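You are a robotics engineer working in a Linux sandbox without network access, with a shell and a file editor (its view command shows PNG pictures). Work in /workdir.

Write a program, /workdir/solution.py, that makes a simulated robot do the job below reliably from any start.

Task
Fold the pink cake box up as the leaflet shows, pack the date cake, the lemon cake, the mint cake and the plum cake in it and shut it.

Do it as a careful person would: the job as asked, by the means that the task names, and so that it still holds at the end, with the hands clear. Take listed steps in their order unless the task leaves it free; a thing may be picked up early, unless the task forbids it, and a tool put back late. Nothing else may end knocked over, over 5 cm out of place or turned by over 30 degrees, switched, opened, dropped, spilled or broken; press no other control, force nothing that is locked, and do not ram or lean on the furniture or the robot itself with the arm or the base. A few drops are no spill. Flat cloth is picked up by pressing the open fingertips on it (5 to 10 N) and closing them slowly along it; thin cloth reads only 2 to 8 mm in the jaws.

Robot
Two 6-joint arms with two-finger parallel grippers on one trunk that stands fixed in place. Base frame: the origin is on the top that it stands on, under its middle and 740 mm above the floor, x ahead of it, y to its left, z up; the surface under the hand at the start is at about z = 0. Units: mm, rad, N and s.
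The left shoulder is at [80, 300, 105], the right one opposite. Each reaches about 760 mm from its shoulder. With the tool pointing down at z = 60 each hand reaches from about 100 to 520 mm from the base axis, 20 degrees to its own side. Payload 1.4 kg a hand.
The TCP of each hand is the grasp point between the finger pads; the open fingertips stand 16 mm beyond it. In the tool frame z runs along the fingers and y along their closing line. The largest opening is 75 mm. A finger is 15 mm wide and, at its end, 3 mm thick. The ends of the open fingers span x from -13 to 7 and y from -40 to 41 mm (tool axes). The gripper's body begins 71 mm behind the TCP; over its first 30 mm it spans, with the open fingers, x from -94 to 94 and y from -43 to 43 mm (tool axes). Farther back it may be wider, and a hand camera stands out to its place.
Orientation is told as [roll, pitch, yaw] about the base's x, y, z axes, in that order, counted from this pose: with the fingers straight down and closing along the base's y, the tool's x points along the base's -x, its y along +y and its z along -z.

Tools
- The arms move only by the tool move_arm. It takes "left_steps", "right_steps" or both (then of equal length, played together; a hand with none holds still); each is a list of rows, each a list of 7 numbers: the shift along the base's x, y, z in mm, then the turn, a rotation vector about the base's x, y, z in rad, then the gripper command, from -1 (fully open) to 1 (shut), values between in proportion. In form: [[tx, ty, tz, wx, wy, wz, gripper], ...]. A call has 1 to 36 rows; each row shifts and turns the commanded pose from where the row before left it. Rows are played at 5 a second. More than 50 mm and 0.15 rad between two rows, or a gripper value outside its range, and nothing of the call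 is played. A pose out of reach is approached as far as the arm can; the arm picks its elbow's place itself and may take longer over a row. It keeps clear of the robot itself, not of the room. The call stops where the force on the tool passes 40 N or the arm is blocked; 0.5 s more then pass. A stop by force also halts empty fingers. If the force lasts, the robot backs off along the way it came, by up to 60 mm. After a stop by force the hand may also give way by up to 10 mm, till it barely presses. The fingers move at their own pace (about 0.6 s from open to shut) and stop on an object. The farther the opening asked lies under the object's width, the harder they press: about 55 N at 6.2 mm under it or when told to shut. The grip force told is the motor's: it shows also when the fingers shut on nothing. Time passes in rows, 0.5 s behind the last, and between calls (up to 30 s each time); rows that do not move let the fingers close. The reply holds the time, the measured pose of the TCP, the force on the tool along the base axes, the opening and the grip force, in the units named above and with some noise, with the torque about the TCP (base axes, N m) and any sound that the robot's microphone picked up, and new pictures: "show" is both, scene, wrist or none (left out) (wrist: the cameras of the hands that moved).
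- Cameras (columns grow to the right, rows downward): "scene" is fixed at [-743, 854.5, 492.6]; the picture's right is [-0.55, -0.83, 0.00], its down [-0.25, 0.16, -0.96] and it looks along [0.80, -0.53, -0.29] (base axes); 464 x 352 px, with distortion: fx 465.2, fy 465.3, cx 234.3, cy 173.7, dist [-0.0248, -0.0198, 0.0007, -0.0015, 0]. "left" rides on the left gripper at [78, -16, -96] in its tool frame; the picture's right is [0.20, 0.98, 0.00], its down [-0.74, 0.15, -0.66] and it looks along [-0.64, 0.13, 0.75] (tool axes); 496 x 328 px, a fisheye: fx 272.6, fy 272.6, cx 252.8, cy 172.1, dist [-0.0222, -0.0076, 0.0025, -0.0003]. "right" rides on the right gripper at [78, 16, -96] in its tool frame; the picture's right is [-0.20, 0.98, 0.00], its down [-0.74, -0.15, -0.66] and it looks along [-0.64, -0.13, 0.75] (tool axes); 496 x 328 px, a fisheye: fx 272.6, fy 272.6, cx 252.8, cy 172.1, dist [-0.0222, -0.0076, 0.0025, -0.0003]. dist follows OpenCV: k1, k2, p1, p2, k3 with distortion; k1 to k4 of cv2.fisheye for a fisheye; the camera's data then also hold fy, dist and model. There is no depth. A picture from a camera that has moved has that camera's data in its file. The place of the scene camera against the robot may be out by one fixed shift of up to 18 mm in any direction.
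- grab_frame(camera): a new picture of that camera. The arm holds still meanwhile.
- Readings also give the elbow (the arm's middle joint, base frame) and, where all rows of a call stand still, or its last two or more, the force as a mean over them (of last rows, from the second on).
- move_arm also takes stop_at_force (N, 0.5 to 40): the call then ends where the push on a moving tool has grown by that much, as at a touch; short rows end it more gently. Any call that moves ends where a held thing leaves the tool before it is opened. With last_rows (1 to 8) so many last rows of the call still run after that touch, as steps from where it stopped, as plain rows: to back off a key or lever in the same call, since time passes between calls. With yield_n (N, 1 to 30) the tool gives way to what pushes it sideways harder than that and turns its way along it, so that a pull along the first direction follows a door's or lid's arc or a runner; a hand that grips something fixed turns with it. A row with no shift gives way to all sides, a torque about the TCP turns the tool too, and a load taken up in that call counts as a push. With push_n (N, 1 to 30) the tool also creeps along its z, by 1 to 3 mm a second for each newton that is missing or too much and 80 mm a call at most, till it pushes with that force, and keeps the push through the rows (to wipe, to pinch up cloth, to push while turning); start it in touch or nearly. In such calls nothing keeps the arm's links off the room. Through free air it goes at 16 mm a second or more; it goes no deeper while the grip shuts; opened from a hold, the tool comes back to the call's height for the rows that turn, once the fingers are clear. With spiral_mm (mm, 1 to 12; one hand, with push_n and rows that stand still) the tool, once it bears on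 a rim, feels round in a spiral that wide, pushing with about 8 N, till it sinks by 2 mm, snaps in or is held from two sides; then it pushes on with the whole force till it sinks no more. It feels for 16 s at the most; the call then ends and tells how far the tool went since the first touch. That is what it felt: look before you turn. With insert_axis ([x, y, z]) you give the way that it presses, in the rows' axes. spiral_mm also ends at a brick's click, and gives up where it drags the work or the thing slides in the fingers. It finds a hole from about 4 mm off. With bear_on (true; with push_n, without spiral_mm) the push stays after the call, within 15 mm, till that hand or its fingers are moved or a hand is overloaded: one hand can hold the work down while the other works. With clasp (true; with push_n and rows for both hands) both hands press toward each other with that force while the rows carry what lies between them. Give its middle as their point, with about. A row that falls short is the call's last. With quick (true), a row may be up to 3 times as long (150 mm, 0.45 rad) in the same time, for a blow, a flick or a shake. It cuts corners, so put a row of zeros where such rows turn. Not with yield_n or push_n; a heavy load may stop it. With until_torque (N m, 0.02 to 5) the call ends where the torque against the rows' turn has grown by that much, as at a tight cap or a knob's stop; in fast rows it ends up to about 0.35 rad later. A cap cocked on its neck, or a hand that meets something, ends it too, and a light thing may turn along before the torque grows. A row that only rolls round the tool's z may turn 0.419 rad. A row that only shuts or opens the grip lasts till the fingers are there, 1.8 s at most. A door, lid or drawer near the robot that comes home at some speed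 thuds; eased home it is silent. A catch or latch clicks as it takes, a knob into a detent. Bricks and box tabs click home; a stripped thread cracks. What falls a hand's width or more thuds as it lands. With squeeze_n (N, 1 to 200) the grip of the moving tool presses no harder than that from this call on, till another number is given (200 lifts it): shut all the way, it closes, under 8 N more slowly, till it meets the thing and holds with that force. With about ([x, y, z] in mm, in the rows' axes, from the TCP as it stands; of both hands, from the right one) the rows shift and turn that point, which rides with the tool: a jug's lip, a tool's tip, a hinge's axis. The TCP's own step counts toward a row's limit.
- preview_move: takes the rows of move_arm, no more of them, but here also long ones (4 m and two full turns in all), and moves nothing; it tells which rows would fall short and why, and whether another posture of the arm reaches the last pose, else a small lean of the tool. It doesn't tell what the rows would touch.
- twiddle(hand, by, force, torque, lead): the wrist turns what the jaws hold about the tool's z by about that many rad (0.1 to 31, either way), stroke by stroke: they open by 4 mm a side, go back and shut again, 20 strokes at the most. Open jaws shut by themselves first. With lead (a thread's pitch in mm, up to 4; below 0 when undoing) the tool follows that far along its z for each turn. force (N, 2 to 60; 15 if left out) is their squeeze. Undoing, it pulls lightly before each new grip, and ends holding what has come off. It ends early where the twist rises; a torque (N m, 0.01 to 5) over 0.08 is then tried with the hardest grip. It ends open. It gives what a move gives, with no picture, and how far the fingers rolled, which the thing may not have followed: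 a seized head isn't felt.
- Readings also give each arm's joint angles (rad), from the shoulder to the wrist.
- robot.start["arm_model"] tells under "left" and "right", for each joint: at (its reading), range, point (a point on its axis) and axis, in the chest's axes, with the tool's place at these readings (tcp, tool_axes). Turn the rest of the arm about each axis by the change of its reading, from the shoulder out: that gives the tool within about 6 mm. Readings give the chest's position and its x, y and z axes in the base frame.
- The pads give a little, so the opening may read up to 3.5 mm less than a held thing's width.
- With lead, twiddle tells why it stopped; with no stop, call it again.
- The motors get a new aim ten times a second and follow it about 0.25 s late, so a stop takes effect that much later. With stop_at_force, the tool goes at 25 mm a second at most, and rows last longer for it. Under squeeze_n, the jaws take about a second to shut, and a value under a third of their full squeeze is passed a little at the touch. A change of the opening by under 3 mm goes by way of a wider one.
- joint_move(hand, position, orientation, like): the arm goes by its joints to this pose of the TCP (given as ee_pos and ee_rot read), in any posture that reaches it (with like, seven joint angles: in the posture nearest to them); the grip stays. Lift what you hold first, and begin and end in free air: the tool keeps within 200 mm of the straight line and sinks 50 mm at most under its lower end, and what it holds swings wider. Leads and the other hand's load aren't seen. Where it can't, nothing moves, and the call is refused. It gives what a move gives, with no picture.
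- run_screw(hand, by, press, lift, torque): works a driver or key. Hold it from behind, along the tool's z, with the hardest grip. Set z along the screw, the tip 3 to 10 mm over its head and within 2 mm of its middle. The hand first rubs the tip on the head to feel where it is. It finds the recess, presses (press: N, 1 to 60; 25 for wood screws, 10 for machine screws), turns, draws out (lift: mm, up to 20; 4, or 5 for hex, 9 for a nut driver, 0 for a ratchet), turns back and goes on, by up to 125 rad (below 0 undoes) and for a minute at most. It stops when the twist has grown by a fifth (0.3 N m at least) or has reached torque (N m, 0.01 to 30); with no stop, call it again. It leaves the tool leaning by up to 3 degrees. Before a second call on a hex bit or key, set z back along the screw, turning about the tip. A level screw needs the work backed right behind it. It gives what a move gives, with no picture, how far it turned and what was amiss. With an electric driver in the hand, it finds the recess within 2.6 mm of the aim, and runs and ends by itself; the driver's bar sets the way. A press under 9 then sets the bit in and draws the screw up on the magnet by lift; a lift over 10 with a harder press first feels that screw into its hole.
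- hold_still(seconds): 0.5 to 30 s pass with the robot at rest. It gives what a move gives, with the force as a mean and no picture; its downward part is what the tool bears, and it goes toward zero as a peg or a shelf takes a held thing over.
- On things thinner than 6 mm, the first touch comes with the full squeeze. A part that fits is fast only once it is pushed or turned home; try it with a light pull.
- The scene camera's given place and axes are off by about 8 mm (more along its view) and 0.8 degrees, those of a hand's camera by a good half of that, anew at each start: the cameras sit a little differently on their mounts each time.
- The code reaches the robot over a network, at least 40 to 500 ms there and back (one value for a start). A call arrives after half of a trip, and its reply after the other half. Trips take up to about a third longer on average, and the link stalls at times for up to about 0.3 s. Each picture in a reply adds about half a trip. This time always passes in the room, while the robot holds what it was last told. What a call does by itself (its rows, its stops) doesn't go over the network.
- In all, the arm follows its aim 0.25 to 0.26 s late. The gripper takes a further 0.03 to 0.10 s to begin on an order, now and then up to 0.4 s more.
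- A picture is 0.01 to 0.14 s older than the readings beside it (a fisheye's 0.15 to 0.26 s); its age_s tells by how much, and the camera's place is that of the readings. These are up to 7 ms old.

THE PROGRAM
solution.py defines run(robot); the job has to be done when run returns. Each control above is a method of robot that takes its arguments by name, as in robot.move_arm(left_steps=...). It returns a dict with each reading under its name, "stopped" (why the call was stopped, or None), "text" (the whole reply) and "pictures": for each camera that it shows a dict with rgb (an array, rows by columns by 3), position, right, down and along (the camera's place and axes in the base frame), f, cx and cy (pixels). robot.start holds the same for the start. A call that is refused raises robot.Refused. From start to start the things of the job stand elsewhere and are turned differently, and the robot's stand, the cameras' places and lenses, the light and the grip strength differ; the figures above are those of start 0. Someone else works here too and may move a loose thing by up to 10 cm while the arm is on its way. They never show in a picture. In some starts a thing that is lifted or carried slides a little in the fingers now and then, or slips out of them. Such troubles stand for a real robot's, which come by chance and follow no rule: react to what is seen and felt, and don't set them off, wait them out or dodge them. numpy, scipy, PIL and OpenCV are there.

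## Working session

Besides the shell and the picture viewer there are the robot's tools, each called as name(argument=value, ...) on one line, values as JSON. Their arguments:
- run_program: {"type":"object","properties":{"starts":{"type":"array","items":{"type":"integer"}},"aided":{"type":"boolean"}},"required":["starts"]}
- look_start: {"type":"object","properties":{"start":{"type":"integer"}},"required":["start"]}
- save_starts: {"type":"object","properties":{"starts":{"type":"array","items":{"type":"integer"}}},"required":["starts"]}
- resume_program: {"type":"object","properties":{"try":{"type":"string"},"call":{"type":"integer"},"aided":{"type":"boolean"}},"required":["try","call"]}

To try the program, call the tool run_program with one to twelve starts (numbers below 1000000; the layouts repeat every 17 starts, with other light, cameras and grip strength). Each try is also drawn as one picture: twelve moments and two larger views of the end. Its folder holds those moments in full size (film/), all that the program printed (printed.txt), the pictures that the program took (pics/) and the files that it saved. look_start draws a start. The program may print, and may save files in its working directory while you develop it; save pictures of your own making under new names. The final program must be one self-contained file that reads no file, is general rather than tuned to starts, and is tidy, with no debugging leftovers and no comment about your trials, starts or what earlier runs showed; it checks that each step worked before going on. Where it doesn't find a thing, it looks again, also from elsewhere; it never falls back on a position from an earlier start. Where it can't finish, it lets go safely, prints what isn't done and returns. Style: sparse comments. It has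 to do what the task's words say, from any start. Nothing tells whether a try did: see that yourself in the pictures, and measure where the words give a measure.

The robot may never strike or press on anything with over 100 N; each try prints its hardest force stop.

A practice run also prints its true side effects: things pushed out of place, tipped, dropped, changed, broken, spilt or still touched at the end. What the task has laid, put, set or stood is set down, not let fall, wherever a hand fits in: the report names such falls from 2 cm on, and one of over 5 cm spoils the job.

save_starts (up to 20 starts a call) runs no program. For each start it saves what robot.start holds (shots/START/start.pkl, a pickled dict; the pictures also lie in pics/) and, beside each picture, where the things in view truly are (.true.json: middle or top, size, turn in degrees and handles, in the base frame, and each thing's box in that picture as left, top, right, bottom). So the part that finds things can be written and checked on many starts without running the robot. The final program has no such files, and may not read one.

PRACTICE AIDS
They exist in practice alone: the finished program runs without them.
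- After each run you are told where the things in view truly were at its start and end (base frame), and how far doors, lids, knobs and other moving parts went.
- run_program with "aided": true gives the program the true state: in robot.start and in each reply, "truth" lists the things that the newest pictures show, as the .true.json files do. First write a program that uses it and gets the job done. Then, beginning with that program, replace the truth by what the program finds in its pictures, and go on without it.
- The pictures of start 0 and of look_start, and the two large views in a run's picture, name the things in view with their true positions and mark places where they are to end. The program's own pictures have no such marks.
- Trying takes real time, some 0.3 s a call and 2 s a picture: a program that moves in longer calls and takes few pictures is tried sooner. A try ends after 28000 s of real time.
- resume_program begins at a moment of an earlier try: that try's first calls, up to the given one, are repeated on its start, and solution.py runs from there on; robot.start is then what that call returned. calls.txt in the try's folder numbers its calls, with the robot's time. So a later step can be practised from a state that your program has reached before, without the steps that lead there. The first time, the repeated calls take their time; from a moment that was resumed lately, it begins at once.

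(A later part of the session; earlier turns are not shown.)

```bash
cd /workdir && ls && wc -l src/*.py && cat src/box.py src/arms.py
```

```text
__pycache__
old
pics
runs
shots
solution.py
src
start0
tools
view
  165 src/arms.py
   59 src/box.py
   68 src/cam.py
   82 src/dev.py
   90 src/hands.py
   27 src/job.py
  159 src/kin.py
  208 src/plan.py
   61 src/prim.py
  114 src/room.py
   15 src/t1.py
  190 src/ways.py
 1238 total


CARD = 3.0


def both_ways(half):
    return half + [(x, -y) for x, y in half[::-1]]


def blank_panels():
    """name: (parent, point on its crease, direction away from the parent, outline), all in the flat blank."""
    panels = {
        'base': (None, (0, 0), (1, 0), both_ways([(-86.5, 81.5), (86.5, 81.5)])),
        'front': ('base', (86.5, 0), (1, 0), both_ways([(86.5, 81.5), (134, 81.5)])),
        'top': ('front', (134, 0), (1, 0), both_ways([(134, 73), (141.5, 73)])),
        'inner': ('top', (141.5, 0), (1, 0), both_ways([(141.5, 73), (187, 73)])),
        'back': ('base', (-86.5, 0), (-1, 0), both_ways([(-135, 81.5), (-86.5, 81.5)])),
        'lid': ('back', (-135, 0), (-1, 0), both_ways([(-297, 77.5), (-135, 77.5)])),
        'tuck': ('lid', (-297, 0), (-1, 0), both_ways([(-337, 62), (-297, 71)])),
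    }
    for s, mark in (1, '+'), (-1, '-'):
        for name, parent, point, out, outline in (
                ('side', 'base', (0, 81.5), (0, 1), [(-83, 81.5), (-83, 129.5), (83, 129.5), (83, 81.5)]),
                ('fear', 'side' + mark, (83, 106), (1, 0), [(83, 83.5), (83, 128), (125, 128), (141, 118), (141, 83.5)]),
                ('bear', 'side' + mark, (-83, 106), (-1, 0), [(-138, 83.5), (-138, 118), (-122, 128), (-83, 128), (-83, 83.5)]),
                ('wing', 'lid', (-216, 77.5), (0, 1), [(-289, 77.5), (-274, 116), (-185, 116), (-160, 108), (-141, 87), (-141, 77.5)])):
            panels[name + mark] = (parent, (point[0], s * point[1]), (out[0], s * out[1]), [(x, s * y) for x, y in outline][::s])
    return panels


PANELS = blank_panels()


def panel_frames(angles):
    """Where each panel's points of the flat blank lie in the box's frame; angles in degrees."""
    frames = {None: np.eye(4)}
    for name, (parent, point, out, _) in PANELS.items():
        frames[name] = frames[parent] @ turn_about(vec(*point, CARD / 2), angles.get(name, 0) * DEG * vec(out[1], -out[0], 0))
    return frames


def crease(name, along=0.0):
    """Frame on the table under a crease of the flat blank, y away from the parent panel."""
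    _, point, out, _ = PANELS[name]
    R = frame(Z, vec(*out, 0))
    return pose(vec(*point, 0) + along * R[:, 0], R)


def rim_points(angles, step=45):
    frames, points = panel_frames(angles), []
    for name, (*_, outline) in PANELS.items():
        corners = np.array([(x, y, CARD / 2) for x, y in outline])
        for a, b in zip(corners, np.roll(corners, 1, 0)):
            points += list(apply(frames[name], np.linspace(a, b, int(norm(b - a) / step) + 1, endpoint=False)))
    return np.unique(np.round(np.array(points) / 4), axis=0) * 4


def raised_panels(angles):
    return [name for name, F in panel_frames(angles).items() if F[2, 2] < 0.99 or F[2, 3] > 5]


TIP = vec(-3, 0, 16)
WIDE = 75.0


class Trouble(Exception):
    """A step did not go as planned."""


class Way:
    """Waypoints of a fingertip (finger 1 or -1 along the tool's y, 0 for the middle), each with the force it is to exert."""

    def __init__(self, R=None, opening=0.0, finger=0, points=()):
        self.points, self.cost, self.style = list(points), 0.0, None
        self.last = self.points[-1] if self.points else dict(R=R, opening=opening, finger=finger, shut=False, speed=30.0)

    def __add__(self, other):
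        return Way(points=self.points + other.points)

    def __getitem__(self, part):
        return Way(points=self.points[part])

    def offered(self, style, cost=0.0):
        self.style, self.cost = style, cost
        return self

    def keys(self):
        """The few waypoints that stand for all of them."""
        spots = np.array([np.r_[apply(tool_pose(w), -80 * Z), w['p'], 3 * w['force']] for w in self.points])
        chosen, gaps = [0], norm(spots - spots[0])
        while gaps.max() > 28:
            chosen.append(gaps.argmax())
            gaps = np.minimum(gaps, norm(spots - spots[chosen[-1]]))
        return Way(points=[self.points[i] for i in sorted(chosen)])

    def to(self, p=None, force=(0, 0, 0), **changes):
        self.last = dict(self.last, force=vec(*force), **changes)
        if p is not None:
            self.last['p'] = vec(*p)
        self.points.append(self.last)
        return self

    def placed(self, T):
        R = T[:3, :3]
        return Way(points=[dict(w, p=apply(T, w['p']), R=R @ w['R'], force=R @ w['force']) for w in self.points])

    def poses(self):
        return np.array([tool_pose(w) for w in self.points])

    def openings(self):
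        return np.array([w['opening'] for w in self.points])


def tool_pose(w):
    return pose(w['p'] - w['R'] @ (TIP + Y * w['finger'] * w['opening'] / 2), w['R'])


def waypoint(T, opening, finger=0):
    return Way(T[:3, :3], opening, finger).to(apply(T, TIP + Y * finger * opening / 2)).last


def row_between(A, B):
    return np.r_[B[:3, 3] - A[:3, 3], rotvec(B[:3, :3] @ A[:3, :3].T)]


class Arm:
    """One soft arm: keeps track of its commanded pose and leads it so that the fingertip goes where it should."""

    def __init__(self, robot, side):
        self.robot, self.side, self.reply = robot, side, robot.start
        self.other, self.asked = None, self.opening
        self.forget()

    def forget(self):
        self.command, self.at, self.lead = self.T, waypoint(self.T, self.opening), np.zeros(6)

    @property
    def T(self):
        return read_pose(self.reply, self.side)

    @property
    def q(self):
        return inverse(self.side, self.T)[0]

    @property
    def opening(self):
        return self.reply[self.side + '_opening']

    @property
    def force(self):
        return -vec(*self.reply[self.side + '_ft_force'])

    def tip(self, finger=0):
        return apply(self.T, TIP + Y * finger * self.opening / 2)

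    def follow(self, way, **options):
        fine = []
        for w in way.points:
            a = dict(waypoint(tool_pose(self.at), self.at['opening'], w['finger']), force=self.at['force'])
            turn = rotvec(w['R'] @ a['R'].T)
            n = int(max(norm(w['p'] - a['p']) / w['speed'], norm(turn) / 0.13, norm(w['force'] - a['force']) / 6,
                        abs(w['opening'] - a['opening']) / 20)) + 1
            for s in np.arange(1, n + 1) / n:
                fine.append(dict(w, R=rot(s * turn) @ a['R'], **{k: a[k] + s * (w[k] - a[k]) for k in ('p', 'opening', 'force')}))
            self.at = w
        q = inverse(self.side, np.array([tool_pose(w) for w in fine]))[0]
        J = jacobian(self.side, q, np.array([w['p'] for w in fine]))[..., :3]
        load = dot(J, np.array([w['force'] for w in fine])[:, None]) / STIFFNESS
        return self.play(q, load, [0 if w['shut'] else w['opening'] for w in fine], **options)

    def swing(self, postures, opening, **options):
        """Straight in joint space through the postures."""
        q = [inverse(self.side, tool_pose(self.at))[0], *postures]
        self.at = waypoint(forward(self.side, q[-1])[0], opening)
        self.play(np.array(q[1:]), np.zeros((len(postures), 6)), [opening] * len(postures), **options)
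        self.regain()

    def play(self, postures, loads, openings, **options):
        rows, commands = [], [self.command]
        before, aim = self.q, inverse(self.side, self.command)[0]
        for q, load, opening in zip(postures, loads, openings):
            self.lead = np.clip(self.lead + (q - before) * 3, -FRICTION_LAG, FRICTION_LAG)
            goal = np.clip(q + load + self.lead, Q_LO + 0.01, Q_HI - 0.01)
            goal[2] = max(goal[2], 0.36)
            if abs(opening - self.asked) > 3.3 or opening in (0, WIDE):
                self.asked = opening
            n = 1
            while True:
                chain = [commands[-1], *forward(self.side, np.linspace(aim, goal, n + 1)[1:])[0]]
                steps = np.array([row_between(A, B) for A, B in zip(chain, chain[1:])])
                excess = max(norm(steps[:, :3]).max() / 46, norm(steps[:, 3:]).max() / 0.147)
                if excess <= 1:
                    break
                n = max(n + 1, int(n * excess))
            rows += [[*map(float, step), float(np.clip(1 - 2 * self.asked / WIDE, -1, 1))] for step in steps]
            commands += chain[1:]
            before, aim = q, goal
        for i in range(0, len(rows), 36):
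            start = self.T
            self.reply = self.robot.move_arm(**{self.side + '_steps': rows[i:i + 36]}, **options)
            refusal = re.search(r'row (\d+): (the arm would meet[^;]*); short by ([\d.]+) mm', self.reply['text'])
            self.other.reply = self.reply
            if self.reply['stopped']:
                self.forget()
                self.other.forget()
                raise Trouble(f'the {self.side} arm was {self.reply["stopped"]}')
            if refusal:
                k = i + int(refusal[1])
                self.forget()
                self.command = blend(commands[k], commands[k - 1], min(float(refusal[3]) / (norm(vec(*rows[k - 1][:3])) + 0.1), 1))
                raise Trouble(f'on the {self.side}, {refusal[2]}')
            self.track(commands[i], commands[min(i + 36, len(rows))], start)
        return self.reply

    def track(self, first, last, start):
        """The robot may have dropped a loaded command before the call; the motors' torque tells."""
        wrench = np.r_[self.force, -1000 * vec(*self.reply[self.side + '_moment'])]
        felt = forward(self.side, self.q + jacobian(self.side, self.q) @ wrench / STIFFNESS)[0][:3, 3]
        dropped = pose(last[:3, 3] - first[:3, 3] + start[:3, 3], last[:3, :3] @ first[:3, :3].T @ start[:3, :3])
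        self.command = dropped if norm(felt - last[:3, 3]) > 25 + norm(felt - dropped[:3, 3]) else last

    def regain(self):
        """In free air the readings tell where the command lies."""
        self.command = forward(self.side, self.q + self.lead)[0]
```

```bash
cd /workdir && cat src/ways.py src/hands.py src/job.py
```

```text
TORQUE = 130.0
FLAPS = {'inner': (45.5, 0, 'base'), 'side+': (48, 0, 'base'), 'side-': (48, 0, 'base'), 'wing+': (38.5, -14, 'lid'), 'wing-': (38.5, 14, 'lid'), 'tuck': (40, 0, 'lid')}


def lean(t, flip, pitch=0):
    """In a crease's frame: the jaws close across the crease, the fingers point inward by t and toward the camera's side by pitch."""
    return rot(-t * DEG * X) @ rot(np.pi * flip * Z) @ rot(pitch * DEG * Y) @ DOWN


def arc(a):
    return vec(0, np.cos(a * DEG), np.sin(a * DEG)), vec(0, -np.sin(a * DEG), np.cos(a * DEG))


def corner_drop(pitch):
    return 6 * abs(np.sin(pitch * DEG))


def pry_way(w, flip, pitch, push=13.5, t=7.0, top=70):
    """The outer finger's pad presses on the edge of the flat panel and takes it up by friction."""
    low = corner_drop(pitch) * Z
    way = Way(lean(t, flip, pitch), 60, 1 - 2 * flip).to((0, w + 10, 70)).to((0, w + 10, 20)).to((w + 9) * Y + low, (0, 0, -3), speed=6)
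    way.to((w - 3) * Y + low, (0, -3, -2), speed=8).to(force=(0, -push, -2)).to(force=(0, -push, -2))
    for a in 4, 8, 12, 16, 20, 25, 30, 40, 50, 60, top:
        out, up = arc(a)
        way.to(w * out - 4 * Y + low, min(a / 20, 1) * TORQUE / w * up - np.interp(a, [25, 50, 70], [push, 5, 2]) * out)
    return way.to(w * arc(top - 35)[0] + vec(0, 8, 10), speed=10).to((0, w + 10, 70), speed=30)


def sweep_way(w, R, start, top, depth=12):
    """The shut fingers push a raised panel over."""
    def behind(a):
        out, up = arc(max(a, 85))
        return np.maximum(w * arc(a)[0] - depth * out - 4 * up + 1.5 * Z, (0, -w, 5))

    way = Way(R).to(behind(start) * Y + vec(0, 12, w + 20)).to(behind(start) + 12 * Y, speed=20)
    for a in np.linspace(start + 10, top, int((top - start) / 14) + 2):
        way.to(behind(a), TORQUE * min((a - start) / 25, 0.8 + a / 300) / (w - depth) * arc(max(a, 70))[1], speed=10)
    return way.to(force=1.8 * way.last['force'])


def relax_way(w, R, top, depth=12):
    way = Way(R)
    for s in 0.75, 0.5, 0.25, 0:
        out, up = arc(top - 66 * (1 - s))
        way.to((w - depth) * out - 4 * up + 1.5 * Z, s * TORQUE / (w - depth) * up, speed=15)
    return way.to((0, 24, w + 25), speed=30)


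def spots_on(name, inset=16, step=24):
    corners = np.array(PANELS[name][3])
    low, high = corners.min(0) + inset, corners.max(0) - inset
    xs, ys = (np.linspace(a, b, int((b - a) / step) + 1) for a, b in zip(low, high))
    return np.array([(x, y, CARD) for x in xs for y in ys])


def flap_spots(name, aside_most):
    _, middle, parent = FLAPS[name]
    spots = spots_on(parent, 16, 20)
    aside, inward = np.abs(apply(inv(crease(name, middle)), spots)[:, :2].T)
    keep = (aside < aside_most) & (inward < 100 + 55 * (name == 'inner'))
    return spots[keep], aside[keep] / aside_most * 4


def pry_task(name, angles):
    w, middle, _ = FLAPS[name]
    H = crease(name, middle)
    ways = [pry_way(w, flip, pitch).placed(H).offered((flip, pitch), cost)
            for flip in (0, 1) for pitch, cost in ((15, 0), (30, 2), (0, 1), (-20, 3), (-35, 5))]
    spots, costs = flap_spots(name, 45)
    return Task(clear_ways(ways, angles, (name, 'top')), [dict(angles, **{name: 45})], spots, 6.5 * H[:3, 1] - 17 * Z, costs)


def sweep_task(name, angles, top):
    w, middle, _ = FLAPS[name]
    H = crease(name, middle)
    ways = []
    for t, pitch, roll in product((15, 30), (0, 20, -20), (0, 90, 180, 270)):
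        R = rot(-t * DEG * X) @ rot(pitch * DEG * Y) @ rot(roll * DEG * Z) @ DOWN
        ways.append(sweep_way(w, R, angles[name], top).placed(H).offered(R, abs(pitch) / 10))
    spots, costs = flap_spots(name, 70)
    return Task(clear_ways(ways, angles, (name, 'fear' + name[-1], 'bear' + name[-1]) if 'side' in name else (name,)), [dict(angles, **{name: a}) for a in (45, 90, top)], spots, 2 * H[:3, 1] - 14 * Z, costs)


def clear_ways(ways, angles, touched):
    """Those ways that keep the hand off the raised panels that it is not to touch."""
    names, kept = [name for name in raised_panels(angles) if name not in touched], []
    for way in ways:
        gap = (from_panels(hand_spheres(way.poses(), way.openings()), angles, names) - RADII[:-10]).min()
        if gap > -2:
            kept.append(way.offered(way.style, way.cost + max(8 - gap, 0)))
    return kept


def overhang(R, direction, height):
    """How far the shut fingers stand out from their tip in a direction, up to a height above it."""
    P, r = hand_spheres(pose(-R @ TIP, R), 0)[:FINGERS], RADII[:FINGERS]
    return (P @ direction + r)[P[:, 2] < height].max()


def ear_signs(name):
    return vec(1 if name[0] == 'f' else -1, 1 if name[-1] == '+' else -1, 1)


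def ear_way(name, R, start, r=44):
    """The shut fingers lead an ear round, low down, where they hardly tip the side."""
    def behind(a, gap=0):
        push = ear_signs(name) * (-np.sin(a * DEG), -np.cos(a * DEG), 0)
        point = ear_signs(name) * (83 + r * np.cos(a * DEG), 83 - r * np.sin(a * DEG), 12)
        return point - (gap + 4 + overhang(R, push, 20) / 2) * push, TORQUE / r * push

    first, top = behind(start, 26)[0], 120 if name[0] == 'f' else 152
    way, back = Way(R).to(first + 70 * Z).to(first, speed=20), Way(R)
    for a in np.linspace(start + 5, top, int((top - start) / 16) + 2):
        way.to(behind(a)[0], behind(a)[1] * min((a - start) / 20, 1), speed=10)
    for s in 0.3, 0.6, 1:
        back.to(behind(top - 70 * s, 10 * s)[0], behind(top - 70 * s)[1] * (1 - s), speed=15)
    return way, back.to(back.last['p'] + 70 * Z, speed=25)


def ear_task(name, angles):
    ways, signs = [], ear_signs(name)
    for t, pitch, roll in product((8, 22), (0, 15, 35), range(0, 360, 45)):
        R = frame(-signs * (np.tan(pitch * DEG), np.tan(t * DEG), 1), rot(roll * DEG * Z) @ Y)
        bulge = max(overhang(R, signs * (-np.sin(a * DEG), -np.cos(a * DEG), 0), 42) for a in (0, 30, 60))
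        if bulge < 19:
            ways.append(Way.__add__(*ear_way(name, R, angles[name])).offered(R, max(bulge - 10, 0) / 3))
    spots = spots_on('base', 30, 22)
    hinge = vec(*PANELS[name][1], CARD)
    spots = spots[norm(spots - hinge) < 165]
    return Task(clear_ways(ways, angles, (name, 'side' + name[-1])), [angles, dict(angles, **{name: 140})], spots, -16 * Z, norm(spots - hinge) / 40)


def front_edge(front, bend):
    """The inner wall's edge in the front crease's frame."""
    return 1.5 * Z + 47.5 * arc(front)[0] + 7.5 * arc(front + min(bend, 95))[0] + 45.5 * arc(front + bend)[0]


def lift_way(flip, pitch, push=8.0, t=7.0):
    """The outer finger's pad takes the inner wall's edge up and raises the front wall by it."""
    way, low = pry_way(100.5, flip, pitch, push, t)[:6], corner_drop(pitch) * Z
    for a, b in (3, 4), (6, 9), (9, 14), (13, 20), (19, 23), (26, 24), (35, 24), (45, 22), (60, 20), (75, 18), (88, 18):
        edge = front_edge(a, b) - 1.5 * Z
        out = unit(edge)
        way.to(edge - 3 * Y + low, min(a / 15, 1) * TORQUE / 98 * np.cross(X, out) - np.interp(a, [13, 45, 70], [push, 2.5, 1]) * out)
    return way.to(front_edge(55, 0) + vec(0, 10, 5), speed=10).to(front_edge(55, 0) + vec(0, 15, 45), speed=30)


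def crimp_way(flip, pitch, front, bend, depth=24):
    """The jaws take the inner wall, draw the front wall upright by it, then bend it over, which breaks the crease between them."""
    def carry(way, steps):
        for a, tilt, push in steps:
            p = front_edge(a, 90 + tilt - a) - depth * arc(90 + tilt)[0] + corner_drop(pitch) * Z
            way.to(p, push * arc(a)[1], R=lean(-tilt, flip, pitch), shut=True, speed=12)
        return way

    low, finger = corner_drop(pitch) * Z - depth * Z, 1 - 2 * flip
    first, upright = np.maximum(front_edge(front, bend) + 12 * Y + low, 5), front + 0.7 * (88 - front - bend)
    way = Way(lean(0, flip, pitch), 60, finger).to(first + 50 * Z).to(first, speed=20)
    way.to(front_edge(upright, 88 - upright) + low, -2 * Y, speed=10).to(force=-2 * Y, opening=3)
    return (carry(way, [(upright, 0, 1)] * 3 + [(80, 8, 2), (95, 20, 3)]),
            carry(Way(None, 3, finger), [(75, 22, 0), (55, 26, -3), (38, 30, -5)]),
            carry(Way(None, 3, finger), [(48, 0, 0)]).to(finger=0, opening=50, shut=False).to().to(front_edge(48, 42) + 25 * Z, speed=25))


def roll_way(flip, pitch, front, bend, depth=14):
    """The inner finger leads the inner wall over and down; the other finger backs the front wall."""
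    def contact(front, bend):
        out, up = arc(max(front + bend, 85))
        p = front_edge(front, bend) - depth * out - 2 * up + np.interp(front + bend, [120, 200], [3, 0]) * Y + corner_drop(pitch) * Z
        return np.maximum(p, (0, -99, 6)), TORQUE / (50 - depth) * arc(max(front + bend, 70))[1]

    first = contact(front, bend)[0] + 16 * Y
    way = Way(lean(15, flip, pitch), 50, 2 * flip - 1).to(first + 45 * Z).to(first, speed=20)
    for a, b in (45, 40), (60, 45), (75, 50), (88, 55), (92, 70), (92, 86), (92, 102), (91, 120), (90, 135), (90, 150), (90, 165):
        if a > front + 5:
            p, force = contact(a, b)
            way.to(p, force * np.interp(b, [55, 86], [0.5, 1]) * (1, b < 95, 1) - (a > 80) * Y, R=lean(np.interp(b, [102, 160], [15, 0]), flip, pitch),
                   speed=12, opening=np.clip(2 - p[1] + np.interp(a + b, [140, 176, 211], [45, 20, 0]), 50 * (b < 90), WIDE))
    return way


def front_task(make, angles):
    H = crease('front')
    ways = [make(flip, pitch).placed(H).offered((flip, pitch), abs(pitch + 10) / 10)
            for flip in (0, 1) for pitch in (0, 15, 30, -15, -30)]
    spots = np.vstack([spots_on('base', 30, 22), spots_on('lid', 30, 30)])
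    return Task(clear_ways(ways, angles, ('front', 'top', 'inner', 'fear+', 'fear-')), [angles, dict(angles, front=90, top=90, inner=0)],
                spots, 2 * X - 16 * Z, np.abs(spots[:, 1]) / 20 + np.clip(-spots[:, 0], 0, 90) / 15)


class Hands:
    """Both arms at the table: getting about, holding the box down and sliding it to where a task can be done."""

    def __init__(self, robot):
        self.robot, self.rng = robot, np.random.default_rng(0)
        self.arms = {side: Arm(robot, side) for side in SIGN}
        for side, arm in self.arms.items():
            arm.other = self.arms[OTHER[side]]
        self.room = self.B = None
        self.angles = dict.fromkeys(PANELS, 0.0)
        self.holding = None
        self.packed = []

    def clearance(self, side, q, opening, avoid=None):
        P, other = spheres(side, q, opening), self.arms[OTHER[side]]
        avoid = spheres(other.side, other.q, other.opening)[None] if avoid is None else avoid
        box = (from_panels(apply(inv(self.B), P), self.angles, raised_panels(self.angles)) - RADII).min(-1)
        tucked = norm((P[..., :-10, :] - FOOT[side])[..., :2]).min(-1) - 20
        return np.min([self.room.for_arm(P, busy=False), box + 5, tucked, *(between_arms(P, a) for a in avoid)], 0)

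    def travel(self, arm, q, opening):
        route, lack = find_route(lambda q: self.clearance(arm.side, q, max(opening, arm.opening)), arm.q, q, self.rng)
        if lack > 14:
            raise Trouble(f'the {arm.side} arm finds no free route')
        arm.swing(route, opening)

    def approach(self, arm, way):
        w = way.points[0]
        self.travel(arm, inverse(arm.side, tool_pose(w))[0], 0 if w['shut'] else w['opening'])

    def clear_for(self, side, way):
        """Takes the other arm out of the way."""
        arm, keys = self.arms[OTHER[side]], way.keys()
        q = np.vstack([inverse(side, keys.poses())[0], self.arms[side].q])
        avoid = spheres(side, np.vstack([q, (q[0] + q[-1]) / 2]), WIDE)
        if min(between_arms(spheres(arm.side, arm.q, arm.opening), a) for a in avoid) > 40:
            return
        spots = [FOOT[arm.side] + (r * np.cos(az), r * np.sin(az), z) for az in np.arange(-2.2, 2.3, 0.2) for r in (170, 240, 330) for z in (-15, 30)]
        q, reach = inverse(arm.side, np.concatenate([pointing(arm.side, np.array(spots), 10, 0, roll) for roll in (0, 80, -80)]))
        q = q[reach > 0.05]
        worth = 20 * np.minimum(self.clearance(arm.side, q, arm.opening, avoid), 45) - norm((q - arm.q) * JOINT_SWEEP)
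        self.travel(arm, q[worth.argmax()], arm.at['opening'])

    def let_go(self):
        if self.holding:
            arm, self.holding = self.holding, None
            arm.follow(Way(points=[arm.at]).to(force=0.7 * arm.at['force'] * Z).to().to(arm.at['p'] * (1, 1, 0) + 63 * Z, speed=30))

    def hold(self, arm, T, press):
        tip = apply(T, TIP)
        way = Way(T[:3, :3]).to(tip + 60 * Z).to(tip + 8 * Z).to(tip, -3 * Z, speed=8).to(force=press * Z).to(force=self.B[:3, :3] @ press)
        self.clear_for(arm.side, way)
        self.approach(arm, way)
        self.holding = arm
        arm.follow(way)

    def arrange(self, task):
        """A plan for the task; the box is first slid to another place if it cannot be done where it lies."""
        self.let_go()
        for attempt in range(5):
            plan = plan_at(self.room, self.B, task)
            if plan.score >= 9 - 3 * attempt:
                return plan
            better = plan_elsewhere(self.room, self.B, task, self.rng, self.angles)
            if better.score > plan.score + 3:
                move = plan_slide(self.room, self.B, better.B, self.angles)
                self.note('slide', move)
                arm = self.arms[move.side]
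                self.clear_for(arm.side, move.way)
                self.approach(arm, move.way)
                arm.follow(move.way)
                self.B = move.B
                self.see(arm)
            elif plan.way:
                return plan
        raise Trouble('no place was found where both hands reach the box')

    def begin(self, task):
        plan = self.arrange(task)
        self.note('plan', plan)
        way = plan.way.placed(self.B)
        if plan.hold is None:
            self.clear_for(plan.side, way)
        else:
            self.hold(self.arms[OTHER[plan.side]], plan.hold, task.press)
        self.approach(self.arms[plan.side], way)
        self.see(self.arms[plan.side])
        return self.arms[plan.side], plan.way.style


class Job(Hands):
    def pry(self, name):
        w, middle, _ = FLAPS[name]
        arm, style = self.begin(pry_task(name, self.angles))
        for push in 13.5, 13.5, 15, 15:
            arm.follow(pry_way(w, *style, push)[1:].placed(self.B @ crease(name, middle)))
            self.see(arm)
            if self.angles[name] + self.angles['top'] * (name == 'inner') > 20:
                break

    def sweep(self, name, top):
        w, middle, _ = FLAPS[name]
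        arm, R = self.begin(sweep_task(name, self.angles, top))
        H = self.B @ crease(name, middle)
        arm.follow(sweep_way(w, R, self.angles[name], top).placed(H))
        self.robot.hold_still(seconds=5)
        self.see(arm)
        arm.follow(relax_way(w, R, top).placed(H))
        self.see(arm)

    def fold_ear(self, name):
        arm, R = self.begin(ear_task(name, self.angles))
        for way in ear_way(name, R, self.angles[name]):
            arm.follow(way.placed(self.B))
            self.see(arm)
```

```bash
cd /workdir && cat src/dev.py src/t1.py; cat tools/b.sh tools/o.sh tools/lib.py tools/ed.py
```

```text
import pickle, glob, os, traceback
np.set_printoptions(precision=1, suppress=True, linewidth=170)
NAMES = {'right side': 'side+', 'left side': 'side-', 'right front ear': 'fear+', 'left front ear': 'fear-', 'right back ear': 'bear+', 'left back ear': 'bear-', 'front wall': 'front', 'wall top': 'top', 'inner wall': 'inner', 'back wall': 'back', 'lid': 'lid', 'right lid wing': 'wing+', 'left lid wing': 'wing-', 'tuck flap': 'tuck'}

def xyh(B): return '(%.0f,%.0f,%.0f)' % (B[0, 3], B[1, 3], heading(B) / DEG)

class Spy:
    """wraps the robot: logs calls, keeps the truth"""
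    def __init__(s, robot):
        s.robot = robot; s.start = robot.start; s.Refused = robot.Refused
        s.quiet = False; s.n = 0; s.log = []; s.known = {}; s.things = {}; s.B = None; s.marks = {}
        s.see(s.start)
    def __getattr__(s, name):
        def call(**kw):
            r = getattr(s.robot, name)(**kw); s.n += 1
            s.log.append(dict(r, n=s.n, call=name))
            extra = [l for l in r['text'].split('\n') if not l.startswith(('right_', 'left_', 'chest', 'time', 'left joints', 'right joints', 'stops so far')) and 'picture' not in l.lower() and not l.startswith(('truth', 'truly'))]
            if extra and name != 'grab_frame': print('   #%d' % s.n, *[e[:200] for e in extra][:3])
            if r.get('pictures'): s.see(r)
            return r
        return call
    def see(s, r):
        o = []
        for t in r.get('truth', []):
            s.things[t['name']] = t
            if t['name'] == 'pink cake box':
                B = flat(*t['centre'][:2], (t['yaw'] - 90) * DEG)
                if s.B is None or xyh(B) != xyh(s.B) or t.get('tilt'): o.insert(0, f"box {xyh(B)}" + (f" tilt {t['tilt']}" if t.get('tilt') else ''))
                s.B = B
            elif 'now' in t:
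                k = NAMES.get(t['name'][14:], t['name'])
                if abs(t['now'] - s.known.get(k, 0)) > 0.9: o.append(f"{k}:{t['now']:.0f}")
                s.known[k] = t['now']
        if o and not s.quiet: print('   #%d truth' % s.n, ', '.join(o))

class Dev(Job):
    def __init__(s, robot):
        s.spy = Spy(robot)
        Job.__init__(s, s.spy)
        s.L, s.R = s.arms['left'], s.arms['right']
    known = property(lambda s: s.spy.known)
    def survey(s):
        T = s.spy.things; t = T['cake box leaflet']
        c = np.array([T[n + ' cake']['centre'] for n in ('date', 'lemon', 'mint', 'plum')]); m = c.mean(0); v = c[0] - m
        s.B = s.spy.B
        s.room = Room(flat(*t['centre'][:2], t['yaw'] * DEG), flat(m[0], m[1], np.arctan2(v[1], v[0]) + np.pi / 4), s.B)
    def see(s, *cams):
        for c in cams: s.spy.grab_frame(camera=getattr(c, 'side', c))
        s.B = s.spy.B; s.angles.update(s.known)
    def note(s, tag, plan):
        print(tag, xyh(plan.B), plan.side, plan.way.style if not isinstance(plan.way.style, np.ndarray) else (plan.way.style[:, 2], plan.way.style[:, 0]), round(plan.score), '' if plan.hold is None else 'hold %s %s' % (apply(inv(plan.B) @ plan.hold, TIP), plan.hold[:3, 2]))
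    def mark(s, tag):
        print('MARK', tag, s.spy.n, {k: round(v) for k, v in s.known.items() if abs(v) > 1.5})
        own = {k: v for k, v in s.__dict__.items() if k not in ('robot', 'spy', 'arms', 'L', 'R', 'holding')}
        s.spy.marks[tag] = pickle.dumps(dict(n=s.spy.n, known=dict(s.known), things=dict(s.spy.things), B=s.spy.B, holding=s.holding and s.holding.side, own=dict(own, room=s.room.__dict__),
                                arms={h: {k: v for k, v in a.__dict__.items() if k not in ('robot', 'other')} for h, a in s.arms.items()}))
    def resume(s, run, tag):
        m = pickle.loads(pickle.load(open(glob.glob(f'/workdir/runs/{run:03d}_*')[0] + '/marks.pkl', 'rb'))[tag])
        s.spy.n, s.spy.known, s.spy.things, s.spy.B = m['n'], m['known'], m['things'], m['B']
        for h, a in s.arms.items(): a.__dict__.update(m['arms'][h])
        s.__dict__.update(m['own']); s.room = Room.__new__(Room); s.room.__dict__.update(m['own']['room']); s.holding = m['holding'] and s.arms[m['holding']]
    def rep(s, arm, H, tag=''):
        w = arm.at; p = apply(inv(H), arm.tip(w['finger']))
        print('   #%d' % s.spy.n, tag, 'tip', p, 'err', p - apply(inv(H), w['p']), 'F', (H[:3, :3].T @ arm.force).round(), 'o', arm.opening, 'g', arm.reply[arm.side + '_grip_force'])
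    def stepwise(s, arm, way, H, cuts=None, cams=None):
        cuts = range(1, len(way.points)) if cuts is None else cuts
        for i, j in zip([0, *cuts], [*cuts, None]):
            arm.follow(way[i:j].placed(H)); s.rep(arm, H); s.see(*(cams or [arm]))

def watch_regain():
    old = Arm.regain
    def regain(s):
        c = s.command; old(s); print('      regain', s.side, row_between(c, s.command) * (1, 1, 1, 57, 57, 57))
    Arm.regain = regain

def run(robot):
    d = Dev(robot)
    try: main(d)
    except Exception: print(traceback.format_exc()[-1200:])
    finally:
        pickle.dump(d.spy.log, open('log.pkl', 'wb')); pickle.dump(d.spy.marks, open('marks.pkl', 'wb')); print(' ' * 3000)

def main(d):
    d.resume(46, 'lifted')
    state = lambda: (d.angles['front'], d.angles['top'] + d.angles['inner'])
    arm, style = d.begin(front_task(lambda *a: sum(crimp_way(*a, *state()), Way()), d.angles))
    H = d.B @ crease('front')
    for way in crimp_way(*style, *state()):
        d.stepwise(arm, way, H, []); d.spy.hold_still(seconds=4)
    d.mark('crimped')
    arm, style = d.begin(front_task(lambda *a: roll_way(*a, *state()), d.angles)); d.mark('roll')
    H = d.B @ crease('front')
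    way = roll_way(*style, *state()).to(opening=10, p=(0, -9, 16)).to(shut=True)
    n = len(way.points)
    d.stepwise(arm, way, H, range(n - 10, n))
    d.mark('rolled')
#!/bin/bash
cd /workdir; cat $(for f in $(cat src/LIB) dev "$@"; do echo src/$f.py; done) > solution.py; python3 -m py_compile solution.py
#!/bin/bash
# print output of last run, montage of pictures
cd /workdir; R=$(ls -d runs/* | sort -V | tail -1); echo $R; date +%H:%M; cut -c1-${W:-190} $R/printed.txt | grep -v '^ *$' | tail -${N:-70}
python3 tools/mont.py view/a.png ${1:-4} ${2:-1} $(ls $R/pics/*.png | grep -v /000_ | tail -${3:-16}) 
import sys,pickle,glob,json,os
sys.path.insert(0,'/workdir/tools')
from mont import mont
import starts
for _f in open('/workdir/src/LIB').read().split(): exec(compile(open(f'/workdir/src/{_f}.py').read(),_f+'.py','exec'))
np.set_printoptions(precision=2,suppress=True,linewidth=170)
def rundir(n=None):
    return sorted(glob.glob('/workdir/runs/*' if n is None else f'/workdir/runs/{int(n):03d}_*'),key=lambda s:int(os.path.basename(s).split('_')[0]))[-1]
def log(n=None): return pickle.load(open(rundir(n)+'/log.pkl','rb'))
def bgr(a): return np.ascontiguousarray(a[...,::-1])
LEAF={6:(560,-160,175),13:(330,-560,125),15:(600,-160,175)}
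def layout(s):
    T=starts.truth(s); t=T['pink cake box']; B=flat(*t['centre'][:2],(t['yaw']-90)*DEG)
    t=T.get('cake box leaflet'); l=(*t['centre'][:2],t['yaw']) if t else LEAF[s]
    c=np.array([T[n+' cake']['centre'] for n in('date','lemon','mint','plum')]); m=c.mean(0); v=c[0]-m
    return Room(flat(l[0],l[1],l[2]*DEG),flat(m[0],m[1],np.arctan2(v[1],v[0])+np.pi/4),B),B
ALL=[0,1,2,20,4,5,6,7,8,9,10,11,12,13,14,15,16]
def xyh(B): return '(%d,%d,%d)'%(B[0,3],B[1,3],heading(B)/DEG)
def sub(f,*pairs):
    p='/workdir/src/'+f+'.py'; s=open(p).read()
    for a,b in zip(pairs[::2],pairs[1::2]):
        assert s.count(a)==1,(f,s.count(a),a[:80])
        s=s.replace(a,b)
    open(p,'w').write(s)
def cut(f,a,b,new):
    """replace from a up to (not including) b; b None: to the end"""
    p='/workdir/src/'+f+'.py'; s=open(p).read()
    assert s.count(a)==1,(f,s.count(a),a)
    i=s.index(a); j=len(s) if b is None else s.index(b,i+1)
    open(p,'w').write(s[:i]+new+s[j:])
def add(f,new): open('/workdir/src/'+f+'.py','a').write(new)
```

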